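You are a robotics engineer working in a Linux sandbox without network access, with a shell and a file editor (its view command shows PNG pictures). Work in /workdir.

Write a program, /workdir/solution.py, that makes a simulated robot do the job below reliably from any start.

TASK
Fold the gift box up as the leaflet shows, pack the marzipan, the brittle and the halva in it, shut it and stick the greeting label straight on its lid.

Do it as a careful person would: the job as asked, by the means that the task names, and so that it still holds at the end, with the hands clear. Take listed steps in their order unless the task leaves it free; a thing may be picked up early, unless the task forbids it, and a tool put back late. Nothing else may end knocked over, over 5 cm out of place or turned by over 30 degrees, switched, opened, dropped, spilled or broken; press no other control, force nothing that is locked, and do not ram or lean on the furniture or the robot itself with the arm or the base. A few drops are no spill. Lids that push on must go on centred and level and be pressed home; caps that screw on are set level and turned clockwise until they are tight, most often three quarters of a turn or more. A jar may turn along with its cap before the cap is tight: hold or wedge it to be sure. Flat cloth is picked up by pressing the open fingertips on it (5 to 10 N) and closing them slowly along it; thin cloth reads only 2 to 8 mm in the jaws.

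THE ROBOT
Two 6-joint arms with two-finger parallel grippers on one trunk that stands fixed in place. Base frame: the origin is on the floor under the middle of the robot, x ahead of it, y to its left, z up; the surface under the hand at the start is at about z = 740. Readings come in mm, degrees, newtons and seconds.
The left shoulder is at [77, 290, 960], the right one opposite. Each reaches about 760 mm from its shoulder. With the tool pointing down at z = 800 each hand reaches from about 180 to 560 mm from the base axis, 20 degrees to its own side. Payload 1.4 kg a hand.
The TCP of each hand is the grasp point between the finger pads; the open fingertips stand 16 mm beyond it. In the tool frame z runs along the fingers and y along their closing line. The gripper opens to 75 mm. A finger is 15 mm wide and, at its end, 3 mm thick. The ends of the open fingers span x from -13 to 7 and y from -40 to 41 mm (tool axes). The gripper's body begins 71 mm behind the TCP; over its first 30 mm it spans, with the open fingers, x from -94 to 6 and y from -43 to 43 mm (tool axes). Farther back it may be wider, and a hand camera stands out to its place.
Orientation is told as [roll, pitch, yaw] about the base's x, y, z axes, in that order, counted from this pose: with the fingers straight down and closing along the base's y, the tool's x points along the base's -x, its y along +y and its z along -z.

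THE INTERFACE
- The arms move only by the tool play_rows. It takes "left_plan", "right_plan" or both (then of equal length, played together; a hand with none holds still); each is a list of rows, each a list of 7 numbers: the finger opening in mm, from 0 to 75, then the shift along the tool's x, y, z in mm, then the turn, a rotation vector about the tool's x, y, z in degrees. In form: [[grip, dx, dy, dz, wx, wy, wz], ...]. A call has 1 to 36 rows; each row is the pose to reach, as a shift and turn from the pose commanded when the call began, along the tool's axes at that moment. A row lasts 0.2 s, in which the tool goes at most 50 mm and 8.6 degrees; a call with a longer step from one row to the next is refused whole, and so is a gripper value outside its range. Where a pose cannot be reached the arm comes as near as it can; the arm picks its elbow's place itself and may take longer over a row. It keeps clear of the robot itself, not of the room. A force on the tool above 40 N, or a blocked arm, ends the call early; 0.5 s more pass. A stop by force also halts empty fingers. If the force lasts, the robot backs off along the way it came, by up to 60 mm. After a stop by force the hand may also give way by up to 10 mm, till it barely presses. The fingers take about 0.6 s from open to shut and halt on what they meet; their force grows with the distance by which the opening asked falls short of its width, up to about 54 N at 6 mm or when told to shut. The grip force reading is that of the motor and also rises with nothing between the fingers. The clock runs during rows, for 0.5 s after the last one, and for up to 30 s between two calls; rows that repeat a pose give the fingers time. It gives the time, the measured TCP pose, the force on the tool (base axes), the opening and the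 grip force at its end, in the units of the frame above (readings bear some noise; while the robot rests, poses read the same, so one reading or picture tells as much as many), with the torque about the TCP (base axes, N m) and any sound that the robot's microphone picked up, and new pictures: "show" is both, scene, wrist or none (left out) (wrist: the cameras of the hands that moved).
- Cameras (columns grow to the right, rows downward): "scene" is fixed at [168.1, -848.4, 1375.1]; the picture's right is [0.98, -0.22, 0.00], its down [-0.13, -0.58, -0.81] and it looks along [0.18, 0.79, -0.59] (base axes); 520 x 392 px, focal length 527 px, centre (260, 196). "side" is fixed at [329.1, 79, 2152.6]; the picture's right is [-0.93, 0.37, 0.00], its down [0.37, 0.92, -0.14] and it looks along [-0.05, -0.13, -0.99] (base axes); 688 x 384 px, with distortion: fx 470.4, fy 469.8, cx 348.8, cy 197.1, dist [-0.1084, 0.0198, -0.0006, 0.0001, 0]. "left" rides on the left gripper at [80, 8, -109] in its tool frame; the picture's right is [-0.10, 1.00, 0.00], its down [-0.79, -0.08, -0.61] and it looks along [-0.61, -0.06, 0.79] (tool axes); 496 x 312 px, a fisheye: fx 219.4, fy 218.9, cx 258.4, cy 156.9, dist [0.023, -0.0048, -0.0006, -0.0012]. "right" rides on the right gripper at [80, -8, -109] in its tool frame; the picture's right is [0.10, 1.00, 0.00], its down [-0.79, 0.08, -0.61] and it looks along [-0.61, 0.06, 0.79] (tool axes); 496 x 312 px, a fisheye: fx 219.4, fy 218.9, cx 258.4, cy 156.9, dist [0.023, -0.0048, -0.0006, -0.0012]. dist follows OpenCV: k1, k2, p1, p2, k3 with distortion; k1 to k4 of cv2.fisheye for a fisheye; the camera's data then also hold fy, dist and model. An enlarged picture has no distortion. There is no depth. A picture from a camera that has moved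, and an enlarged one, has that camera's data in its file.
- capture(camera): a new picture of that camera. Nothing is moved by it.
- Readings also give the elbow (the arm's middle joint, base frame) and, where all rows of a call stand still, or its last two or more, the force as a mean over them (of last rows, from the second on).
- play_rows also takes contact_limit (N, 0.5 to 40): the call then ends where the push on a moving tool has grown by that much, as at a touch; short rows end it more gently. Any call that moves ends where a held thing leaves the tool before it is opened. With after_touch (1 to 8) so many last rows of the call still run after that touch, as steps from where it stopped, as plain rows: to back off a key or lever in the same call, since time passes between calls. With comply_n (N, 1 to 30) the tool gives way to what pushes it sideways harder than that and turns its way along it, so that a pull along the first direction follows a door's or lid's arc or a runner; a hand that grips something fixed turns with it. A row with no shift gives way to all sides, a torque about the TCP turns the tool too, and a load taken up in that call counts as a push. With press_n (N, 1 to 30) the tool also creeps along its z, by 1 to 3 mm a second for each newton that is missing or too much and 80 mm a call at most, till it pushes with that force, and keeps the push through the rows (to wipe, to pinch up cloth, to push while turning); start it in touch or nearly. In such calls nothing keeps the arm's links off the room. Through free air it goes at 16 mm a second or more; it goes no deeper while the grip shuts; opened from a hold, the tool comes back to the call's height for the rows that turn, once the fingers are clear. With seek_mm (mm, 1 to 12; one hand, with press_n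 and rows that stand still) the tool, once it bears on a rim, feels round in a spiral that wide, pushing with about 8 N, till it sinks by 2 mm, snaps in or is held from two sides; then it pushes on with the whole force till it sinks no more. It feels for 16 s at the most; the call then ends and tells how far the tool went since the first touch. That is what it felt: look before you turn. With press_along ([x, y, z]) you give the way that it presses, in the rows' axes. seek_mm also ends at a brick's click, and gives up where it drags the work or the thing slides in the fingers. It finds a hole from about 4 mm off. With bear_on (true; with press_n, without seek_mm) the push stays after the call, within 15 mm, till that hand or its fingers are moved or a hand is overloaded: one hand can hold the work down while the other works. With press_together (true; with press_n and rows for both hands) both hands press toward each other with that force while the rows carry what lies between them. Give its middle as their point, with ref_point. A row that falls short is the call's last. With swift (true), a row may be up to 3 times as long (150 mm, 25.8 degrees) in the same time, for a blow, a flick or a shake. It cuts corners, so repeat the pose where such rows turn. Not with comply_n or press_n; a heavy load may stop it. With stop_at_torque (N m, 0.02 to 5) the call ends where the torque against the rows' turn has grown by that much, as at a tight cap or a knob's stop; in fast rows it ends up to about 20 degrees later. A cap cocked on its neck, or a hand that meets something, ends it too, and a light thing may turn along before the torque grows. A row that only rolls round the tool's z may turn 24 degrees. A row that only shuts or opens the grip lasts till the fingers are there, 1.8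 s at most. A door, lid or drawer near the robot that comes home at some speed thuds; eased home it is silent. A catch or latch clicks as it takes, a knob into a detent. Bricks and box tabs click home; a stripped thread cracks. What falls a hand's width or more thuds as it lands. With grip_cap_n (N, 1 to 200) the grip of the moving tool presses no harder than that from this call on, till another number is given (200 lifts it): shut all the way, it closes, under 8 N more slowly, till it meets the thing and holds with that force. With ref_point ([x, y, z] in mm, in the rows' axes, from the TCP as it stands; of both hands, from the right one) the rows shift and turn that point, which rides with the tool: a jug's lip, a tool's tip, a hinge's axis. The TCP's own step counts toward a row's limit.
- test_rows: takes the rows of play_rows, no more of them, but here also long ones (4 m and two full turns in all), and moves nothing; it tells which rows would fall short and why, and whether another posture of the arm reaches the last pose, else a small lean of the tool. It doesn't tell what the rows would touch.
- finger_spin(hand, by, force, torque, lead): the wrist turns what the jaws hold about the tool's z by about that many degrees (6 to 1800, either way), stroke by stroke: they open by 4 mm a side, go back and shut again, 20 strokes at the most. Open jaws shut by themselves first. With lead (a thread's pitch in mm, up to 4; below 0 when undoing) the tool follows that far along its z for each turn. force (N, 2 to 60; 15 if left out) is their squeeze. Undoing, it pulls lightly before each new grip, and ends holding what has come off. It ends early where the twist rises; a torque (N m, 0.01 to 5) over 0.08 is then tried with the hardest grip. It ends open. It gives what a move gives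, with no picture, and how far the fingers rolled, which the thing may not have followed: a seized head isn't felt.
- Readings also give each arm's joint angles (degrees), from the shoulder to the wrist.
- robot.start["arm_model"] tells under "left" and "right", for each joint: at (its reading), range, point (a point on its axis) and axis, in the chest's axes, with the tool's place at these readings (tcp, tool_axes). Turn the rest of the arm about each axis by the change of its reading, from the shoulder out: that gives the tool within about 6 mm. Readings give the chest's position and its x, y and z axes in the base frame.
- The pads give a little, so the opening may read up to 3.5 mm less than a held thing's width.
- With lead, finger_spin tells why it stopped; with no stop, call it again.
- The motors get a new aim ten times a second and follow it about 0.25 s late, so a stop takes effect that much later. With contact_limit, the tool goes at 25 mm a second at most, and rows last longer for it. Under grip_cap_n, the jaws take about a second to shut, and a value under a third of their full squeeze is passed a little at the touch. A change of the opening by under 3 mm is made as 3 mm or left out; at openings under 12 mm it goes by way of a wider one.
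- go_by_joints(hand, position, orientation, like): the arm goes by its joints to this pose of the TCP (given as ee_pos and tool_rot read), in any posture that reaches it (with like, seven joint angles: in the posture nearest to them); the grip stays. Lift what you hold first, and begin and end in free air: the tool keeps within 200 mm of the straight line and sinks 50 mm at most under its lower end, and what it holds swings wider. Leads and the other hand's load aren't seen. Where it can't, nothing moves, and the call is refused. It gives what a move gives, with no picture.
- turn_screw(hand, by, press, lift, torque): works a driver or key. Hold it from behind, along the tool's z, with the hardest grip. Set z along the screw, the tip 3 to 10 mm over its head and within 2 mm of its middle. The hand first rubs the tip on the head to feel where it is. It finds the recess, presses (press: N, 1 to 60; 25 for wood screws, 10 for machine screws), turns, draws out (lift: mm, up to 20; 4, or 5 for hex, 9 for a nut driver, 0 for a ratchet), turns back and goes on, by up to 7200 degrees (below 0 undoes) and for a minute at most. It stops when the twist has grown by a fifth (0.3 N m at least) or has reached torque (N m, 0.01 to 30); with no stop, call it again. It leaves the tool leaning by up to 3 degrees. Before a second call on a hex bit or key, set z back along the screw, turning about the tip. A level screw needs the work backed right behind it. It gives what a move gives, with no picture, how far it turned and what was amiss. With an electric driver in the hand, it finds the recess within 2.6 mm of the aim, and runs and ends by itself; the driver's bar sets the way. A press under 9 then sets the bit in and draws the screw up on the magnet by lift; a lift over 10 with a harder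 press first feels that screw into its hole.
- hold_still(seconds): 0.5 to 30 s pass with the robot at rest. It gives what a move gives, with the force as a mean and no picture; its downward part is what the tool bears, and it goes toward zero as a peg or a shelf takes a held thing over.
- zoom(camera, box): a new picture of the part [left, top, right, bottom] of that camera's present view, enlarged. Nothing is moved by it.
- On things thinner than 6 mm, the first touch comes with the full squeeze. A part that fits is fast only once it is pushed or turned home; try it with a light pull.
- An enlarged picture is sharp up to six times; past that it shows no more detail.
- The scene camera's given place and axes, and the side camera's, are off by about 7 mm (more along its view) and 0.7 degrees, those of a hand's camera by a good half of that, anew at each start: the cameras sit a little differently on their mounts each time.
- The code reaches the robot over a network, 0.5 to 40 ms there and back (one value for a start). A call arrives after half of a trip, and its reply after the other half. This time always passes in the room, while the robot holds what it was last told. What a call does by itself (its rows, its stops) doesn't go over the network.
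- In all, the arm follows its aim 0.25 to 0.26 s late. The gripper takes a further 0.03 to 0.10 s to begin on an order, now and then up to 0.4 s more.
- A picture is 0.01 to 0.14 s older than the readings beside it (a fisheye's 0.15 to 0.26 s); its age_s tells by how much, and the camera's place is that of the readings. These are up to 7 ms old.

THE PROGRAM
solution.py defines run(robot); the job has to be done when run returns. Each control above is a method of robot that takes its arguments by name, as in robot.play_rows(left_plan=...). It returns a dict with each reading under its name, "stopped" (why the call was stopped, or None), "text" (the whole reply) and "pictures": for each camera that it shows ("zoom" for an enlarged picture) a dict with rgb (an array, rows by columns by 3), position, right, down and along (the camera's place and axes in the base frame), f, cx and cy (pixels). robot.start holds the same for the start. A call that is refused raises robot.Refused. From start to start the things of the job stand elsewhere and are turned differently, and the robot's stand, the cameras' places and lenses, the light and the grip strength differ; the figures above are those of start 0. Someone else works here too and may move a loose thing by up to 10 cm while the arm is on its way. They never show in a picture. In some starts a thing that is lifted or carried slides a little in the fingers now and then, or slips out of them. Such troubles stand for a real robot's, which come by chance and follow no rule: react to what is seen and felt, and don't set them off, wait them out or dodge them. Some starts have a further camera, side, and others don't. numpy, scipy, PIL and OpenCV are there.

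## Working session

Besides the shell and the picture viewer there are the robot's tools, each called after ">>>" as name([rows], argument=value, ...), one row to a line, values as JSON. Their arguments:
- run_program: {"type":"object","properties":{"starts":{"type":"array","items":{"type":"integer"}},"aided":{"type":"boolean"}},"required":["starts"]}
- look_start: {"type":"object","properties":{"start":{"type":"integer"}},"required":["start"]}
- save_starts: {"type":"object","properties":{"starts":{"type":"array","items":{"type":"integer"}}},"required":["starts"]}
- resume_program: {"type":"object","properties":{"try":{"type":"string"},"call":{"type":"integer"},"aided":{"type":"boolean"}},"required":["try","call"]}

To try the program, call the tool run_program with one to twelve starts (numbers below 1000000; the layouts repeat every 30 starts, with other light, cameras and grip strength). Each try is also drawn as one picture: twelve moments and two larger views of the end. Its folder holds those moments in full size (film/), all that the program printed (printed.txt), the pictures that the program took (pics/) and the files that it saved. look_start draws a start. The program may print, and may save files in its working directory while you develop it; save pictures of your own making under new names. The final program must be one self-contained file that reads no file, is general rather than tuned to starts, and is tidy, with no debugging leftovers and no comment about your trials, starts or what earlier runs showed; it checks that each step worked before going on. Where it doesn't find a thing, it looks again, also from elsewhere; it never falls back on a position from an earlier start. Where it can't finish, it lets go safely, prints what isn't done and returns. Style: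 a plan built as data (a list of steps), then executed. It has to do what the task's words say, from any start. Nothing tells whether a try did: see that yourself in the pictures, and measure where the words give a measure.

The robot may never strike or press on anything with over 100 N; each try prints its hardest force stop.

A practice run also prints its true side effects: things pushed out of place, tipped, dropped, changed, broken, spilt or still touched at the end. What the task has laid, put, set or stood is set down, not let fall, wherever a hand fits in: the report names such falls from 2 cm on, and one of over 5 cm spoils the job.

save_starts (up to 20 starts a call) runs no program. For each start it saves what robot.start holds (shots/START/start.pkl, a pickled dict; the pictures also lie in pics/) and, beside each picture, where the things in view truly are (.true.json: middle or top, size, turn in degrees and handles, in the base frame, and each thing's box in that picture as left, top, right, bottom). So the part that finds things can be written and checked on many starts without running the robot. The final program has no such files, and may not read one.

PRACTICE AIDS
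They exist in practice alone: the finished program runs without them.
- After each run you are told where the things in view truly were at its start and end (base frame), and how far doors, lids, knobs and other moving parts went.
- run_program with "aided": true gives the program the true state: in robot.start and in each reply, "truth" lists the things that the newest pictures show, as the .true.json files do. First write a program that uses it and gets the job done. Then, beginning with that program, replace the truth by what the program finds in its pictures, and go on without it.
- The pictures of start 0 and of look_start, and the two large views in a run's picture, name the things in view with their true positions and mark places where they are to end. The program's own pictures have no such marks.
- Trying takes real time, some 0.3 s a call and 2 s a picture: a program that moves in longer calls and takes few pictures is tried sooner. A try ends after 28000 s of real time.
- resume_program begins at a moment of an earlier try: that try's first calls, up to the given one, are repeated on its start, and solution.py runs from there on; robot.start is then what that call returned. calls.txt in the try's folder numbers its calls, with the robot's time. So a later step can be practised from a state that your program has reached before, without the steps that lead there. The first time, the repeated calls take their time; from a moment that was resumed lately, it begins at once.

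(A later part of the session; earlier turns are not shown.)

>>> run_program(starts=[1,3,4,5,17,20], aided=true)

```text
start 1: the program ran to its end; ended at 1025 s after 455 calls; force stops 0; side effects: none; picture: runs/164_start1/film.png
truly, at the start (base frame, mm): gift box middle [379.0, -35.0, 741.0], turned -93.0 degrees; marzipan middle [504.0, 319.0, 757.0], turned -117.0 degrees; gift box inside top [383.0, -35.0, 743.0], turned -93.0 degrees; brittle middle [580.0, 286.0, 756.0], turned -113.0 degrees; halva middle [655.0, 254.0, 757.0], turned -109.0 degrees; greeting label middle [468.0, -422.0, 815.0], turned -89.0 degrees; gift box right front ear middle [281.0, -152.0, 741.0], turned to -0.0 degrees (shut 90.0, open 0.0); gift box front wall middle [286.0, -30.0, 741.0], turned to 0.0 degrees (shut 90.0, open 0.0); gift box right outer wall middle [372.0, -164.0, 741.0], turned to 0.0 degrees (shut 90.0, open 0.0); gift box right wall top middle [370.0, -199.0, 741.0], turned to 0.0 degrees (shut 90.0, open 0.0); gift box right inner wall middle [369.0, -233.0, 741.0], turned to 0.0 degrees (shut 90.0, open 0.0); gift box right back ear middle [464.0, -162.0, 741.0], turned to 0.0 degrees (shut 90.0, open 0.0); gift box back wall middle [472.0, -39.0, 741.0], turned to -0.0 degrees (shut 90.0, open 0.0); gift box left front ear middle [294.0, 92.0, 741.0], turned to -0.0 degrees (shut 90.0, open 0.0); gift box left outer wall middle [386.0, 95.0, 741.0], turned to 0.0 degrees (shut 90.0, open 0.0); gift box left wall top middle [387.0, 130.0, 741.0], turned to 0.0 degrees (shut 90.0, open 0.0)
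truly, at the end (base frame, mm): gift box middle [372.0, -22.0, 741.0], turned -85.0 degrees; marzipan middle [369.0, 41.0, 752.0], turned -179.0 degrees; gift box inside top [376.0, -21.0, 743.0], turned -85.0 degrees; brittle middle [379.0, -72.0, 751.0], turned -176.0 degrees; halva middle [374.0, -9.0, 752.0], turned -178.0 degrees; greeting label middle [468.0, -422.0, 815.0], turned -89.0 degrees; gift box lid middle [375.0, -21.0, 821.0], turned to 72.8 degrees (shut 90.0, open 0.0); gift box left wall top middle [363.0, 73.0, 805.0], turned to 83.6 degrees (shut 90.0, open 0.0); gift box left lid wing middle [359.0, 65.0, 799.0], turned to 88.7 degrees (shut 90.0, open 0.0); gift box right wall top middle [381.0, -116.0, 805.0], turned to 79.9 degrees (shut 90.0, open 0.0); gift box right lid wing middle [376.0, -109.0, 799.0], turned to 88.7 degrees (shut 90.0, open 0.0); gift box back wall middle [433.0, -16.0, 773.0], turned to 91.2 degrees (shut 90.0, open 0.0); gift box tuck flap middle [316.0, -27.0, 809.0], turned to 101.9 degrees (shut 90.0, open 0.0); gift box left outer wall middle [363.0, 76.0, 773.0], turned to 89.6 degrees (shut 90.0, open 0.0); gift box left front ear middle [329.0, 70.0, 772.0], turned to 89.5 degrees (shut 90.0, open 0.0); gift box left inner wall middle [364.0, 69.0, 774.0], turned to 95.7 degrees (shut 90.0, open 0.0)
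truly, parts that move: gift box right front ear turns from 90 (shut) to 0 (open) degrees: -0 at the start, -41.3 to 153.5 on the way, 89.6 at the end; gift box front wall turns from 90 (shut) to 0 (open) degrees: 0 at the start, 0 to 150.2 on the way, 89.6 at the end; gift box right outer wall turns from 90 (shut) to 0 (open) degrees: 0 at the start, -0.2 to 90.4 on the way, 89.6 at the end; gift box right wall top turns from 90 (shut) to 0 (open) degrees: 0 at the start, 0 to 94.1 on the way, 79.9 at the end; gift box right inner wall turns from 90 (shut) to 0 (open) degrees: 0 at the start, -0.9 to 113.4 on the way, 99.4 at the end; gift box right back ear turns from 90 (shut) to 0 (open) degrees: 0 at the start, -3.1 to 151.3 on the way, 89.6 at the end; gift box back wall turns from 90 (shut) to 0 (open) degrees: -0 at the start, -0 to 138.2 on the way, 91.2 at the end; gift box left front ear turns from 90 (shut) to 0 (open) degrees: -0 at the start, -41.9 to 143.8 on the way, 89.5 at the end
END 53recover 455 ['34pick@301', '37pick@321', '50shut_lid@437', '52shut_lid@452']

start 3: the program ran to its end; ended at 924 s after 441 calls; force stops 0; side effects: none; picture: runs/164_start3/film.png
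truly, at the start (base frame, mm): gift box middle [235.0, -115.0, 741.0], turned -93.0 degrees; marzipan middle [410.0, 258.0, 757.0], turned 89.0 degrees; gift box inside top [239.0, -115.0, 743.0], turned -93.0 degrees; brittle middle [328.0, 255.0, 756.0], turned 93.0 degrees; halva middle [246.0, 251.0, 757.0], turned 97.0 degrees; greeting label middle [377.0, -392.0, 815.0], turned -105.0 degrees; gift box back wall middle [328.0, -120.0, 741.0], turned to -0.0 degrees (shut 90.0, open 0.0); gift box left inner wall middle [246.0, 84.0, 741.0], turned to 0.0 degrees (shut 90.0, open 0.0); gift box left wall top middle [244.0, 50.0, 741.0], turned to 0.0 degrees (shut 90.0, open 0.0); gift box right back ear middle [320.0, -242.0, 741.0], turned to 0.0 degrees (shut 90.0, open 0.0); gift box left back ear middle [333.0, 2.0, 741.0], turned to 0.0 degrees (shut 90.0, open 0.0); gift box lid middle [419.0, -125.0, 741.0], turned to -0.0 degrees (shut 90.0, open 0.0); gift box left outer wall middle [242.0, 15.0, 741.0], turned to 0.0 degrees (shut 90.0, open 0.0); gift box right outer wall middle [228.0, -245.0, 741.0], turned to 0.0 degrees (shut 90.0, open 0.0); gift box right lid wing middle [414.0, -235.0, 741.0], turned to 0.0 degrees (shut 90.0, open 0.0); sweets board middle [328.0, 255.0, 744.0], turned 93.0 degrees
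truly, at the end (base frame, mm): gift box middle [373.0, -15.0, 741.0], turned -83.0 degrees; marzipan middle [369.0, 42.0, 752.0], turned -173.0 degrees; gift box inside top [377.0, -15.0, 743.0], turned -83.0 degrees; brittle middle [342.0, 255.0, 769.0], turned 108.0 degrees; halva middle [246.0, 251.0, 757.0], turned 97.0 degrees; greeting label middle [377.0, -392.0, 815.0], turned -105.0 degrees; gift box right lid wing middle [448.0, -117.0, 865.0], turned to 0.0 degrees (shut 90.0, open 0.0); sweets board middle [328.0, 254.0, 744.0], turned 93.0 degrees; gift box right wall top middle [385.0, -110.0, 805.0], turned to 80.3 degrees (shut 90.0, open 0.0); gift box right outer wall middle [385.0, -113.0, 773.0], turned to 89.6 degrees (shut 90.0, open 0.0); gift box right front ear middle [351.0, -114.0, 771.0], turned to 89.6 degrees (shut 90.0, open 0.0); gift box right inner wall middle [384.0, -106.0, 775.0], turned to 98.9 degrees (shut 90.0, open 0.0); label feeder middle [416.0, -403.0, 777.0], turned -105.0 degrees; gift box tuck flap middle [434.0, -7.0, 952.0], turned to -0.0 degrees (shut 90.0, open 0.0); gift box lid middle [434.0, -7.0, 864.0], turned to 0.1 degrees (shut 90.0, open 0.0); gift box left lid wing middle [420.0, 102.0, 865.0], turned to 0.0 degrees (shut 90.0, open 0.0)
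truly, parts that move: gift box back wall turns from 90 (shut) to 0 (open) degrees: -0 at the start, -0 to 137.8 on the way, 89.8 at the end; gift box left inner wall turns from 90 (shut) to 0 (open) degrees: 0 at the start, -0.9 to 108.8 on the way, 97.9 at the end; gift box left wall top turns from 90 (shut) to 0 (open) degrees: 0 at the start, 0 to 98.8 on the way, 81.4 at the end; gift box right back ear turns from 90 (shut) to 0 (open) degrees: 0 at the start, 0 to 143.8 on the way, 89.6 at the end; gift box left back ear turns from 90 (shut) to 0 (open) degrees: 0 at the start, -2.2 to 142 on the way, 89.6 at the end; gift box lid turns from 90 (shut) to 0 (open) degrees: -0 at the start, -0.3 to 0.1 on the way, 0.1 at the end; gift box left outer wall turns from 90 (shut) to 0 (open) degrees: 0 at the start, 0 to 90.4 on the way, 89.6 at the end; gift box right outer wall turns from 90 (shut) to 0 (open) degrees: 0 at the start, -1.6 to 90.4 on the way, 89.6 at the end
END 42recover 441 ['19lock_side@236', '35pick@386', '38pick@418', '41pick@438']

start 4: the program ran to its end; ended at 1161 s after 515 calls; force stops 0; side effects: none; picture: runs/164_start4/film.png
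truly, at the start (base frame, mm): gift box middle [397.0, -82.0, 741.0], turned -120.0 degrees; marzipan middle [347.0, 191.0, 757.0], turned -75.0 degrees; gift box inside top [401.0, -84.0, 743.0], turned -120.0 degrees; brittle middle [425.0, 217.0, 756.0], turned -71.0 degrees; halva middle [503.0, 244.0, 757.0], turned -67.0 degrees; greeting label middle [511.0, -388.0, 815.0], turned -97.0 degrees; sweets board middle [425.0, 217.0, 744.0], turned -71.0 degrees; gift box left front ear middle [380.0, 70.0, 741.0], turned to -0.0 degrees (shut 90.0, open 0.0); gift box left inner wall middle [498.0, 90.0, 741.0], turned to 0.0 degrees (shut 90.0, open 0.0); gift box left wall top middle [480.0, 60.0, 741.0], turned to 0.0 degrees (shut 90.0, open 0.0); gift box left outer wall middle [463.0, 30.0, 741.0], turned to 0.0 degrees (shut 90.0, open 0.0); gift box front wall middle [317.0, -35.0, 741.0], turned to 0.0 degrees (shut 90.0, open 0.0); gift box right inner wall middle [297.0, -254.0, 741.0], turned to 0.0 degrees (shut 90.0, open 0.0); gift box left back ear middle [538.0, -23.0, 741.0], turned to 0.0 degrees (shut 90.0, open 0.0); gift box right wall top middle [314.0, -224.0, 741.0], turned to 0.0 degrees (shut 90.0, open 0.0); label feeder middle [551.0, -392.0, 777.0], turned -97.0 degrees
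truly, at the end (base frame, mm): gift box middle [380.0, -43.0, 741.0], turned -84.0 degrees; marzipan middle [375.0, 17.0, 752.0], turned 3.0 degrees; gift box inside top [384.0, -42.0, 743.0], turned -84.0 degrees; brittle middle [386.0, -94.0, 751.0], turned 3.0 degrees; halva middle [380.0, -33.0, 752.0], turned 5.0 degrees; greeting label middle [515.0, -391.0, 815.0], turned -103.0 degrees; gift box lid middle [381.0, -43.0, 802.0], turned to 91.0 degrees (shut 90.0, open 0.0); gift box tuck flap middle [322.0, -49.0, 772.0], turned to 88.6 degrees (shut 90.0, open 0.0); gift box front wall middle [319.0, -49.0, 773.0], turned to 89.2 degrees (shut 90.0, open 0.0); gift box left wall top middle [371.0, 52.0, 805.0], turned to 82.0 degrees (shut 90.0, open 0.0); gift box right wall top middle [390.0, -137.0, 805.0], turned to 78.6 degrees (shut 90.0, open 0.0); gift box right lid wing middle [390.0, -130.0, 779.0], turned to 89.1 degrees (shut 90.0, open 0.0); gift box right inner wall middle [390.0, -134.0, 775.0], turned to 100.7 degrees (shut 90.0, open 0.0); gift box left lid wing middle [372.0, 44.0, 779.0], turned to 89.1 degrees (shut 90.0, open 0.0); gift box back wall middle [441.0, -37.0, 773.0], turned to 91.2 degrees (shut 90.0, open 0.0); gift box right front ear middle [356.0, -141.0, 772.0], turned to 89.6 degrees (shut 90.0, open 0.0)
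truly, parts that move: gift box left front ear turns from 90 (shut) to 0 (open) degrees: -0 at the start, -34.8 to 150.9 on the way, 89.5 at the end; gift box left inner wall turns from 90 (shut) to 0 (open) degrees: 0 at the start, 0 to 110.5 on the way, 97.3 at the end; gift box left wall top turns from 90 (shut) to 0 (open) degrees: 0 at the start, 0 to 98.9 on the way, 82 at the end; gift box left outer wall turns from 90 (shut) to 0 (open) degrees: 0 at the start, 0 to 90.4 on the way, 89.6 at the end; gift box front wall turns from 90 (shut) to 0 (open) degrees: 0 at the start, 0 to 148.5 on the way, 89.2 at the end; gift box right inner wall turns from 90 (shut) to 0 (open) degrees: 0 at the start, -0.9 to 111.8 on the way, 100.7 at the end; gift box left back ear turns from 90 (shut) to 0 (open) degrees: 0 at the start, -3.2 to 153.3 on the way, 89.6 at the end; gift box right wall top turns from 90 (shut) to 0 (open) degrees: 0 at the start, 0 to 91.8 on the way, 78.6 at the end
END 55recover 515 ['7lift_front@92', '21lock_side@256', '25lock_side@302', '54stick_label@512']

start 5: the program ran to its end; ended at 565 s after 252 calls; force stops 2, the hardest at 40 N; side effects: none; picture: runs/164_start5/film.png
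truly, at the start (base frame, mm): gift box middle [242.0, -21.0, 741.0], turned -92.0 degrees; marzipan middle [218.0, 426.0, 757.0], turned -143.0 degrees; gift box inside top [246.0, -21.0, 743.0], turned -92.0 degrees; brittle middle [271.0, 364.0, 756.0], turned -139.0 degrees; halva middle [324.0, 302.0, 757.0], turned -135.0 degrees; greeting label middle [380.0, -342.0, 815.0], turned -79.0 degrees; gift box back wall middle [336.0, -24.0, 741.0], turned to -0.0 degrees (shut 90.0, open 0.0); gift box right outer wall middle [239.0, -151.0, 741.0], turned to 0.0 degrees (shut 90.0, open 0.0); gift box front wall middle [150.0, -18.0, 741.0], turned to 0.0 degrees (shut 90.0, open 0.0); gift box right back ear middle [330.0, -146.0, 741.0], turned to 0.0 degrees (shut 90.0, open 0.0); gift box left outer wall middle [246.0, 109.0, 741.0], turned to 0.0 degrees (shut 90.0, open 0.0); gift box right wall top middle [238.0, -186.0, 741.0], turned to 0.0 degrees (shut 90.0, open 0.0); gift box left back ear middle [338.0, 99.0, 741.0], turned to 0.0 degrees (shut 90.0, open 0.0); gift box right front ear middle [147.0, -141.0, 741.0], turned to -0.0 degrees (shut 90.0, open 0.0); sweets board middle [271.0, 364.0, 744.0], turned -139.0 degrees; gift box lid middle [427.0, -27.0, 741.0], turned to -0.0 degrees (shut 90.0, open 0.0)
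truly, at the end (base frame, mm): gift box middle [406.0, 3.0, 741.0], turned -121.0 degrees; marzipan middle [218.0, 426.0, 757.0], turned -143.0 degrees; gift box inside top [409.0, 1.0, 743.0], turned -121.0 degrees; brittle middle [271.0, 364.0, 756.0], turned -139.0 degrees; halva middle [324.0, 302.0, 757.0], turned -135.0 degrees; greeting label middle [380.0, -342.0, 815.0], turned -79.0 degrees; gift box left front ear middle [419.0, 105.0, 777.0], turned to 89.7 degrees (shut 90.0, open 0.0); gift box left lid wing middle [566.0, 36.0, 850.0], turned to -0.9 degrees (shut 90.0, open 0.0); gift box right front ear middle [321.0, -60.0, 777.0], turned to 85.1 degrees (shut 90.0, open 0.0); gift box right lid wing middle [453.0, -154.0, 850.0], turned to -1.0 degrees (shut 90.0, open 0.0); gift box left back ear middle [507.0, 67.0, 780.0], turned to 65.4 degrees (shut 90.0, open 0.0); gift box right back ear middle [398.0, -118.0, 780.0], turned to 61.6 degrees (shut 90.0, open 0.0); gift box left wall top middle [490.0, 145.0, 742.0], turned to 0.4 degrees (shut 90.0, open 0.0); gift box right wall top middle [322.0, -139.0, 742.0], turned to 0.7 degrees (shut 90.0, open 0.0); gift box left outer wall middle [472.0, 115.0, 742.0], turned to 0.1 degrees (shut 90.0, open 0.0); gift box right inner wall middle [304.0, -168.0, 743.0], turned to 0.6 degrees (shut 90.0, open 0.0)
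truly, parts that move: gift box back wall turns from 90 (shut) to 0 (open) degrees: -0 at the start, -0 to 137.5 on the way, 61.7 at the end; gift box right outer wall turns from 90 (shut) to 0 (open) degrees: 0 at the start, 0 to 1.5 on the way, 0.3 at the end; gift box front wall turns from 90 (shut) to 0 (open) degrees: 0 at the start, 0 to 137.9 on the way, 77.8 at the end; gift box right back ear turns from 90 (shut) to 0 (open) degrees: 0 at the start, 0 to 144.5 on the way, 61.6 at the end; gift box left outer wall turns from 90 (shut) to 0 (open) degrees: 0 at the start, -0.2 to 2.3 on the way, 0.1 at the end; gift box right wall top turns from 90 (shut) to 0 (open) degrees: 0 at the start, 0 to 1.2 on the way, 0.7 at the end; gift box left back ear turns from 90 (shut) to 0 (open) degrees: 0 at the start, -3.2 to 128.6 on the way, 65.4 at the end; gift box right front ear turns from 90 (shut) to 0 (open) degrees: -0 at the start, -7.3 to 146 on the way, 85.1 at the end
GIVEUP 22recover 249 it has been tried 3 times ['17raise_back@202', '19crease_ear@219', '21crease_ear@238']

start 17: the program ran to its end; ended at 962 s after 419 calls; force stops 0; side effects: none; picture: runs/164_start17/film.png
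truly, at the start (base frame, mm): gift box middle [317.0, 89.0, 741.0], turned -98.0 degrees; marzipan middle [505.0, 296.0, 757.0], turned 37.0 degrees; gift box inside top [321.0, 88.0, 743.0], turned -98.0 degrees; brittle middle [451.0, 358.0, 756.0], turned 41.0 degrees; halva middle [397.0, 420.0, 757.0], turned 45.0 degrees; greeting label middle [489.0, -292.0, 815.0], turned -121.0 degrees; gift box right outer wall middle [299.0, -40.0, 741.0], turned to 0.0 degrees (shut 90.0, open 0.0); gift box right wall top middle [294.0, -75.0, 741.0], turned to 0.0 degrees (shut 90.0, open 0.0); gift box left wall top middle [341.0, 252.0, 741.0], turned to 0.0 degrees (shut 90.0, open 0.0); gift box right front ear middle [209.0, -19.0, 741.0], turned to -0.0 degrees (shut 90.0, open 0.0); gift box left inner wall middle [346.0, 286.0, 741.0], turned to 0.0 degrees (shut 90.0, open 0.0); gift box left front ear middle [244.0, 223.0, 741.0], turned to -0.0 degrees (shut 90.0, open 0.0); gift box left outer wall middle [336.0, 217.0, 741.0], turned to 0.0 degrees (shut 90.0, open 0.0); gift box right inner wall middle [289.0, -109.0, 741.0], turned to 0.0 degrees (shut 90.0, open 0.0); gift box right back ear middle [391.0, -46.0, 741.0], turned to 0.0 degrees (shut 90.0, open 0.0); gift box front wall middle [226.0, 102.0, 741.0], turned to 0.0 degrees (shut 90.0, open 0.0)
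truly, at the end (base frame, mm): gift box middle [367.0, -22.0, 741.0], turned -86.0 degrees; marzipan middle [365.0, 39.0, 752.0], turned 3.0 degrees; brittle middle [371.0, -71.0, 751.0], turned 3.0 degrees; greeting label middle [369.0, -21.0, 804.0], turned -86.0 degrees; gift box left wall top middle [361.0, 73.0, 805.0], turned to 79.6 degrees (shut 90.0, open 0.0); gift box right wall top middle [374.0, -117.0, 805.0], turned to 80.9 degrees (shut 90.0, open 0.0); gift box right lid wing middle [373.0, -110.0, 779.0], turned to 89.1 degrees (shut 90.0, open 0.0); gift box right outer wall middle [374.0, -121.0, 773.0], turned to 89.6 degrees (shut 90.0, open 0.0); gift box left lid wing middle [362.0, 64.0, 779.0], turned to 92.1 degrees (shut 90.0, open 0.0); gift box left outer wall middle [360.0, 76.0, 773.0], turned to 89.7 degrees (shut 90.0, open 0.0); gift box right front ear middle [339.0, -120.0, 772.0], turned to 89.5 degrees (shut 90.0, open 0.0); gift box left front ear middle [326.0, 70.0, 772.0], turned to 89.6 degrees (shut 90.0, open 0.0); gift box right inner wall middle [373.0, -114.0, 775.0], turned to 98.4 degrees (shut 90.0, open 0.0); gift box left inner wall middle [361.0, 69.0, 775.0], turned to 99.6 degrees (shut 90.0, open 0.0); gift box left back ear middle [394.0, 75.0, 771.0], turned to 89.6 degrees (shut 90.0, open 0.0); gift box lid middle [368.0, -22.0, 802.0], turned to 91.2 degrees (shut 90.0, open 0.0)
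truly, parts that move: gift box right outer wall turns from 90 (shut) to 0 (open) degrees: 0 at the start, -0.2 to 90.4 on the way, 89.6 at the end; gift box right wall top turns from 90 (shut) to 0 (open) degrees: 0 at the start, 0 to 81.6 on the way, 80.9 at the end; gift box left wall top turns from 90 (shut) to 0 (open) degrees: 0 at the start, 0 to 98.8 on the way, 79.6 at the end; gift box right front ear turns from 90 (shut) to 0 (open) degrees: -0 at the start, -51.2 to 148.5 on the way, 89.5 at the end; gift box left inner wall turns from 90 (shut) to 0 (open) degrees: 0 at the start, -1.7 to 110.9 on the way, 99.6 at the end; gift box left front ear turns from 90 (shut) to 0 (open) degrees: -0 at the start, -51.4 to 142.8 on the way, 89.6 at the end; gift box left outer wall turns from 90 (shut) to 0 (open) degrees: 0 at the start, 0 to 90.4 on the way, 89.7 at the end; gift box right inner wall turns from 90 (shut) to 0 (open) degrees: 0 at the start, 0 to 111 on the way, 98.4 at the end
DONE 419 label 3,1,62,-0,2 3,61,10,-1,0 1,-49,10,-1,0 -0,10,10,-1,0 []

start 20: the program ran to its end; ended at 1037 s after 431 calls; force stops 1, the hardest at 40 N; side effects: none; picture: runs/164_start20/film.png
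truly, at the start (base frame, mm): gift box middle [268.0, -120.0, 741.0], turned -88.0 degrees; marzipan middle [515.0, 185.0, 757.0], turned 81.0 degrees; gift box inside top [272.0, -120.0, 743.0], turned -88.0 degrees; brittle middle [433.0, 192.0, 756.0], turned 85.0 degrees; halva middle [351.0, 199.0, 757.0], turned 89.0 degrees; greeting label middle [432.0, -492.0, 815.0], turned -72.0 degrees; gift box right outer wall middle [273.0, -250.0, 741.0], turned to 0.0 degrees (shut 90.0, open 0.0); gift box back wall middle [361.0, -116.0, 741.0], turned to -0.0 degrees (shut 90.0, open 0.0); gift box right back ear middle [364.0, -239.0, 741.0], turned to 0.0 degrees (shut 90.0, open 0.0); gift box right wall top middle [274.0, -284.0, 741.0], turned to 0.0 degrees (shut 90.0, open 0.0); gift box front wall middle [176.0, -123.0, 741.0], turned to 0.0 degrees (shut 90.0, open 0.0); gift box right front ear middle [181.0, -245.0, 741.0], turned to 0.0 degrees (shut 90.0, open 0.0); gift box right inner wall middle [275.0, -319.0, 741.0], turned to 0.0 degrees (shut 90.0, open 0.0); gift box lid middle [453.0, -113.0, 741.0], turned to -0.0 degrees (shut 90.0, open 0.0); gift box right lid wing middle [457.0, -224.0, 741.0], turned to 0.0 degrees (shut 90.0, open 0.0); gift box left outer wall middle [264.0, 10.0, 741.0], turned to 0.0 degrees (shut 90.0, open 0.0)
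truly, at the end (base frame, mm): gift box middle [367.0, -38.0, 741.0], turned -87.0 degrees; marzipan middle [366.0, 25.0, 752.0], turned -178.0 degrees; gift box inside top [371.0, -38.0, 743.0], turned -87.0 degrees; brittle middle [371.0, -89.0, 751.0], turned -177.0 degrees; halva middle [368.0, -27.0, 752.0], turned -176.0 degrees; greeting label middle [369.0, -46.0, 804.0], turned -88.0 degrees; gift box right wall top middle [372.0, -133.0, 805.0], turned to 77.8 degrees (shut 90.0, open 0.0); gift box left wall top middle [362.0, 57.0, 805.0], turned to 79.3 degrees (shut 90.0, open 0.0); gift box right outer wall middle [372.0, -136.0, 773.0], turned to 89.7 degrees (shut 90.0, open 0.0); gift box right lid wing middle [372.0, -123.0, 779.0], turned to 94.0 degrees (shut 90.0, open 0.0); gift box right inner wall middle [372.0, -129.0, 775.0], turned to 101.4 degrees (shut 90.0, open 0.0); gift box right front ear middle [338.0, -135.0, 772.0], turned to 89.6 degrees (shut 90.0, open 0.0); gift box left lid wing middle [363.0, 49.0, 779.0], turned to 89.1 degrees (shut 90.0, open 0.0); gift box left outer wall middle [362.0, 60.0, 773.0], turned to 89.7 degrees (shut 90.0, open 0.0); gift box left front ear middle [328.0, 55.0, 772.0], turned to 89.6 degrees (shut 90.0, open 0.0); gift box left inner wall middle [362.0, 53.0, 775.0], turned to 99.9 degrees (shut 90.0, open 0.0)
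truly, parts that move: gift box right outer wall turns from 90 (shut) to 0 (open) degrees: 0 at the start, 0 to 90.4 on the way, 89.7 at the end; gift box back wall turns from 90 (shut) to 0 (open) degrees: -0 at the start, -0 to 138.1 on the way, 91.1 at the end; gift box right back ear turns from 90 (shut) to 0 (open) degrees: 0 at the start, -0.1 to 149.3 on the way, 89.6 at the end; gift box right wall top turns from 90 (shut) to 0 (open) degrees: 0 at the start, 0 to 89.8 on the way, 77.8 at the end; gift box front wall turns from 90 (shut) to 0 (open) degrees: 0 at the start, 0 to 145.9 on the way, 89.3 at the end; gift box right front ear turns from 90 (shut) to 0 (open) degrees: 0 at the start, -27.7 to 143.1 on the way, 89.6 at the end; gift box right inner wall turns from 90 (shut) to 0 (open) degrees: 0 at the start, 0 to 112 on the way, 101.4 at the end; gift box lid turns from 90 (shut) to 0 (open) degrees: -0 at the start, -2.2 to 91.1 on the way, 91.1 at the end
DONE 431 label 3,-8,62,-1,2 4,63,10,179,0 3,-51,10,-180,0 3,11,10,-179,0 ['22lift_side@237']
```

```bash
cd /workdir && cp -r dev dev_bak_164 && ls dev && wc -l dev/*.py && cat dev/b.sh && cat dev/lg.sh && ls runs | tail -8
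```

```text
all.py
b.sh
bars.py
base.py
boxm.py
cal.py
cal2.py
cal3.py
calfit.py
core.py
dbg.py
drv.py
dry.py
e1.py
e10.py
e11.py
e12.py
e13.py
e14.py
e15.py
e16.py
e2.py
e3.py
e4.py
e5.py
e6.py
e7.py
e8.py
e9.py
ed.py
fchk.py
fingerfit.py
fold.py
foot.py
geo.py
gfit.py
gfit2.py
gfit3.py
guard_d.pkl
keys.py
kin.py
label.py
lay.py
lg.sh
lib.py
lid.py
mk.sh
mot.py
nav.py
off.py
old_vis.py
ops.py
ortho.py
pack.py
place.py
plan.py
probe.py
scanchk.py
sh2.py
show.py
side.py
side_straddle.bak
steps.py
tchk.py
trk.py
vis.py
vv.py
x1.py
x2.py
    63 dev/all.py
    56 dev/bars.py
    38 dev/base.py
    62 dev/boxm.py
    22 dev/cal.py
    10 dev/cal2.py
    32 dev/cal3.py
    33 dev/calfit.py
   133 dev/core.py
    66 dev/dbg.py
   112 dev/drv.py
    17 dev/dry.py
    24 dev/e1.py
    27 dev/e10.py
    13 dev/e11.py
    23 dev/e12.py
    18 dev/e13.py
    22 dev/e14.py
    15 dev/e15.py
     9 dev/e16.py
    29 dev/e2.py
    19 dev/e3.py
    24 dev/e4.py
    20 dev/e5.py
    25 dev/e6.py
     6 dev/e7.py
    21 dev/e8.py
    14 dev/e9.py
     4 dev/ed.py
    15 dev/fchk.py
    43 dev/fingerfit.py
   164 dev/fold.py
    11 dev/foot.py
    53 dev/geo.py
    16 dev/gfit.py
    11 dev/gfit2.py
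    27 dev/gfit3.py
    25 dev/keys.py
    31 dev/kin.py
    57 dev/label.py
    11 dev/lay.py
    36 dev/lib.py
    46 dev/lid.py
   118 dev/mot.py
    74 dev/nav.py
    14 dev/off.py
    58 dev/old_vis.py
    33 dev/ops.py
     9 dev/ortho.py
    82 dev/pack.py
    42 dev/place.py
    17 dev/plan.py
    10 dev/probe.py
    22 dev/scanchk.py
    17 dev/sh2.py
    17 dev/show.py
    76 dev/side.py
    62 dev/steps.py
    20 dev/tchk.py
   166 dev/trk.py
    30 dev/vis.py
     4 dev/vv.py
    17 dev/x1.py
    10 dev/x2.py
  2401 total
#!/bin/sh
# b.sh LASTSTEP [RUNS|-] [extra python]
cd /workdir/dev; cat base.py boxm.py vis.py kin.py mot.py trk.py bars.py core.py nav.py place.py fold.py side.py pack.py lid.py label.py steps.py drv.py > ../solution.py
R=None; [ -n "$2" ] && [ "$2" != - ] && R="'$2'"
printf '%s\n' "LAST='$1'" "$3" "def run(robot): drive(robot,$R)" >> ../solution.py; python3 -m py_compile ../solution.py
#!/bin/sh
# lg.sh RUN START [from step]
awk -v f="${3:-0}" 'BEGIN{p=(f==0)} /^[0-9]+ [a-z_]+ /{if($1>=f-1)p=1} p' /workdir/runs/$1_start$2/log.txt | sed -E 's/ [A-Z]{3,6}=-?[0-9]+//g; s/ [a-zA-Z]+=(8[6-9]|9[0-3])\b//g' | cut -c1-${C:-190}
dry2_
dry3_
dry4_
dry5_
dry6_
dry7_
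dry8_
dry9_
```

```bash
cd /workdir && cat dev/steps.py
```

```text
from collections import Counter, namedtuple
# A stage: what it does, how to tell that it is done, the hinges that it works (with their ranges), and its steps.
Stage=namedtuple('Stage','name done hinges steps')
def folded(hinge,least,*sides):
    """A test that a hinge is bent far enough, or is kept so by one of these locked sides."""
    return lambda job:job.ang[hinge]>least or not job.locked.isdisjoint(sides)
def build_plan():
    plan=[Stage('find the blank',lambda job:job.calibrated,{},[('find_blank',),('calibrate',)]),
          Stage('find the sweets and the label',lambda job:job.label is not None,{},[('find_things',)]),
          Stage('fold the back wall up',folded('back',60,*H),dict(back=(0,100),earBL=(0,60),earBR=(0,60)),[('drag_blank',),('prise_back_ears',),('raise_back',),('crease_back',)]),
          Stage('fold the front wall up',folded('front',60,*H),dict(front=(0,100),earFL=(-33,50),earFR=(-33,50)),[('lift_front',),('raise_front',),('flatten_front_ears',),('crease_front',)])]
    for h in ('right','left'):
        for wall,word in (('F','front'),('B','back')):
            ear='ear'+wall+LR[h]; plan.append(Stage(f'fold the {h} {word} ear in',folded(ear,62,h),{ear:(0,100)},[('crease_ear',h,wall)]))
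    for h,before,steady in (('right',[],('hold_back_wall','left')),('left',[('hold_side_wall','right')],('hold_side_wall','right'))):
        outer='outer'+LR[h]
        plan.append(Stage(f'lift the {h} side flap',folded(outer,33,h),{outer:(0,90)},[('slide_box',h,372,420),*before,('lift_side',h)]))
        plan.append(Stage(f'roll the {h} side over the ears',lambda job,h=h:h in job.locked,{outer:(0,90)},[steady,('roll_side',h),('lock_side',h)]))
    for name in SWEETS:
        first=[('slide_box','lid',372,385)]*(name==SWEETS[0])
        plan.append(Stage(f'pack the {name}',lambda job,name=name:name in job.packed,{},[*first,('park','right'),('pick',name),('pack',name)]))
    for h in ('right','left'):
        wing='wing'+LR[h]; plan.append(Stage(f'fold the {h} wing of the lid in',folded(wing,62),{wing:(0,110)},[('hold_tuck',OTHER[h]),('crease_wing',h)]))
    return plan+[Stage('fold the tuck flap',folded('tuck',45),dict(tuck=(0,100)),[('pin_box','left'),('fold_tuck','right')]),
                 Stage('shut the lid',folded('lid',84),dict(lid=(-10,92)),[('shut_lid','right')]),
                 Stage('stick the label on the lid',lambda job:job.labelled,{},[('take_label',),('stick_label',),('smooth_label',)])]
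TRIES=3
class Job(Label):
    def withdraw(s):
        """Lets go of the card and draws both hands back the way that their fingers came."""
        s.holding=set(); queue=sorted(H,key=lambda h:-s.arm[h].goal[2,3])
        for h in queue:
            a=s.arm[h]; clear=up(back_off(a.goal,60),10)
            try:
                if h in s.bot.carrying: s.move(**{h:up(a.goal,max(0,850-tf(a.goal,TIP)[2]))})
                elif tf(a.goal,TIP)[2]<900:
                    gap=max(a.grip,min(OPEN,a.gap+20)*(a.gap>1)); s.move(kw=dict(grip_cap_n=200),**{h:[(a.goal,gap)]*3+[back_off(a.goal,15),clear,planar(0,S[h]*25,0,45)@clear]})
            except Trouble:
                if len(queue)<5: queue.append(h)
    def perform(s,name,*args): getattr(s,name)(*args)
    def attempt(s,stage,steps):
        try:
            for step in steps: s.perform(*step)
        except (Trouble,s.robot.Refused) as trouble:
            print(f'{stage.name}: {trouble}'); s.perform('recover',stage.hinges)
    def recover(s,hinges):
        """Clears the hands and finds out afresh, from one viewpoint after another, how the box lies."""
        for rise in (0,60,-30):
            try:
                s.check_load(); s.withdraw()
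                for h in H if s.calibrated else ():
                    s.travel(h,up(s.home_pose(h),rise),None if h in s.bot.carrying else OPEN)
                    if s.arm[h].lost: s.bot.resync(h)
                if s.calibrated: s.look(*H,scan=hinges)
                break
            except (Trouble,s.robot.Refused) as trouble: print(f'looking again: {trouble}')
        s.locked|={h for h in H if 'click' in s.bot.heard and s.ang['outer'+LR[h]]>82 and s.ang['top'+LR[h]]+s.ang['inner'+LR[h]]>165}
    def work(s,plan):
        tries=Counter()
        while (stage:=next((stage for stage in plan if not stage.done(s)),None)):
            tries[stage.name]+=1; s.expect(tries[stage.name]<=TRIES,'it has been tried %d times'%TRIES)
            s.attempt(stage,stage.steps)
```

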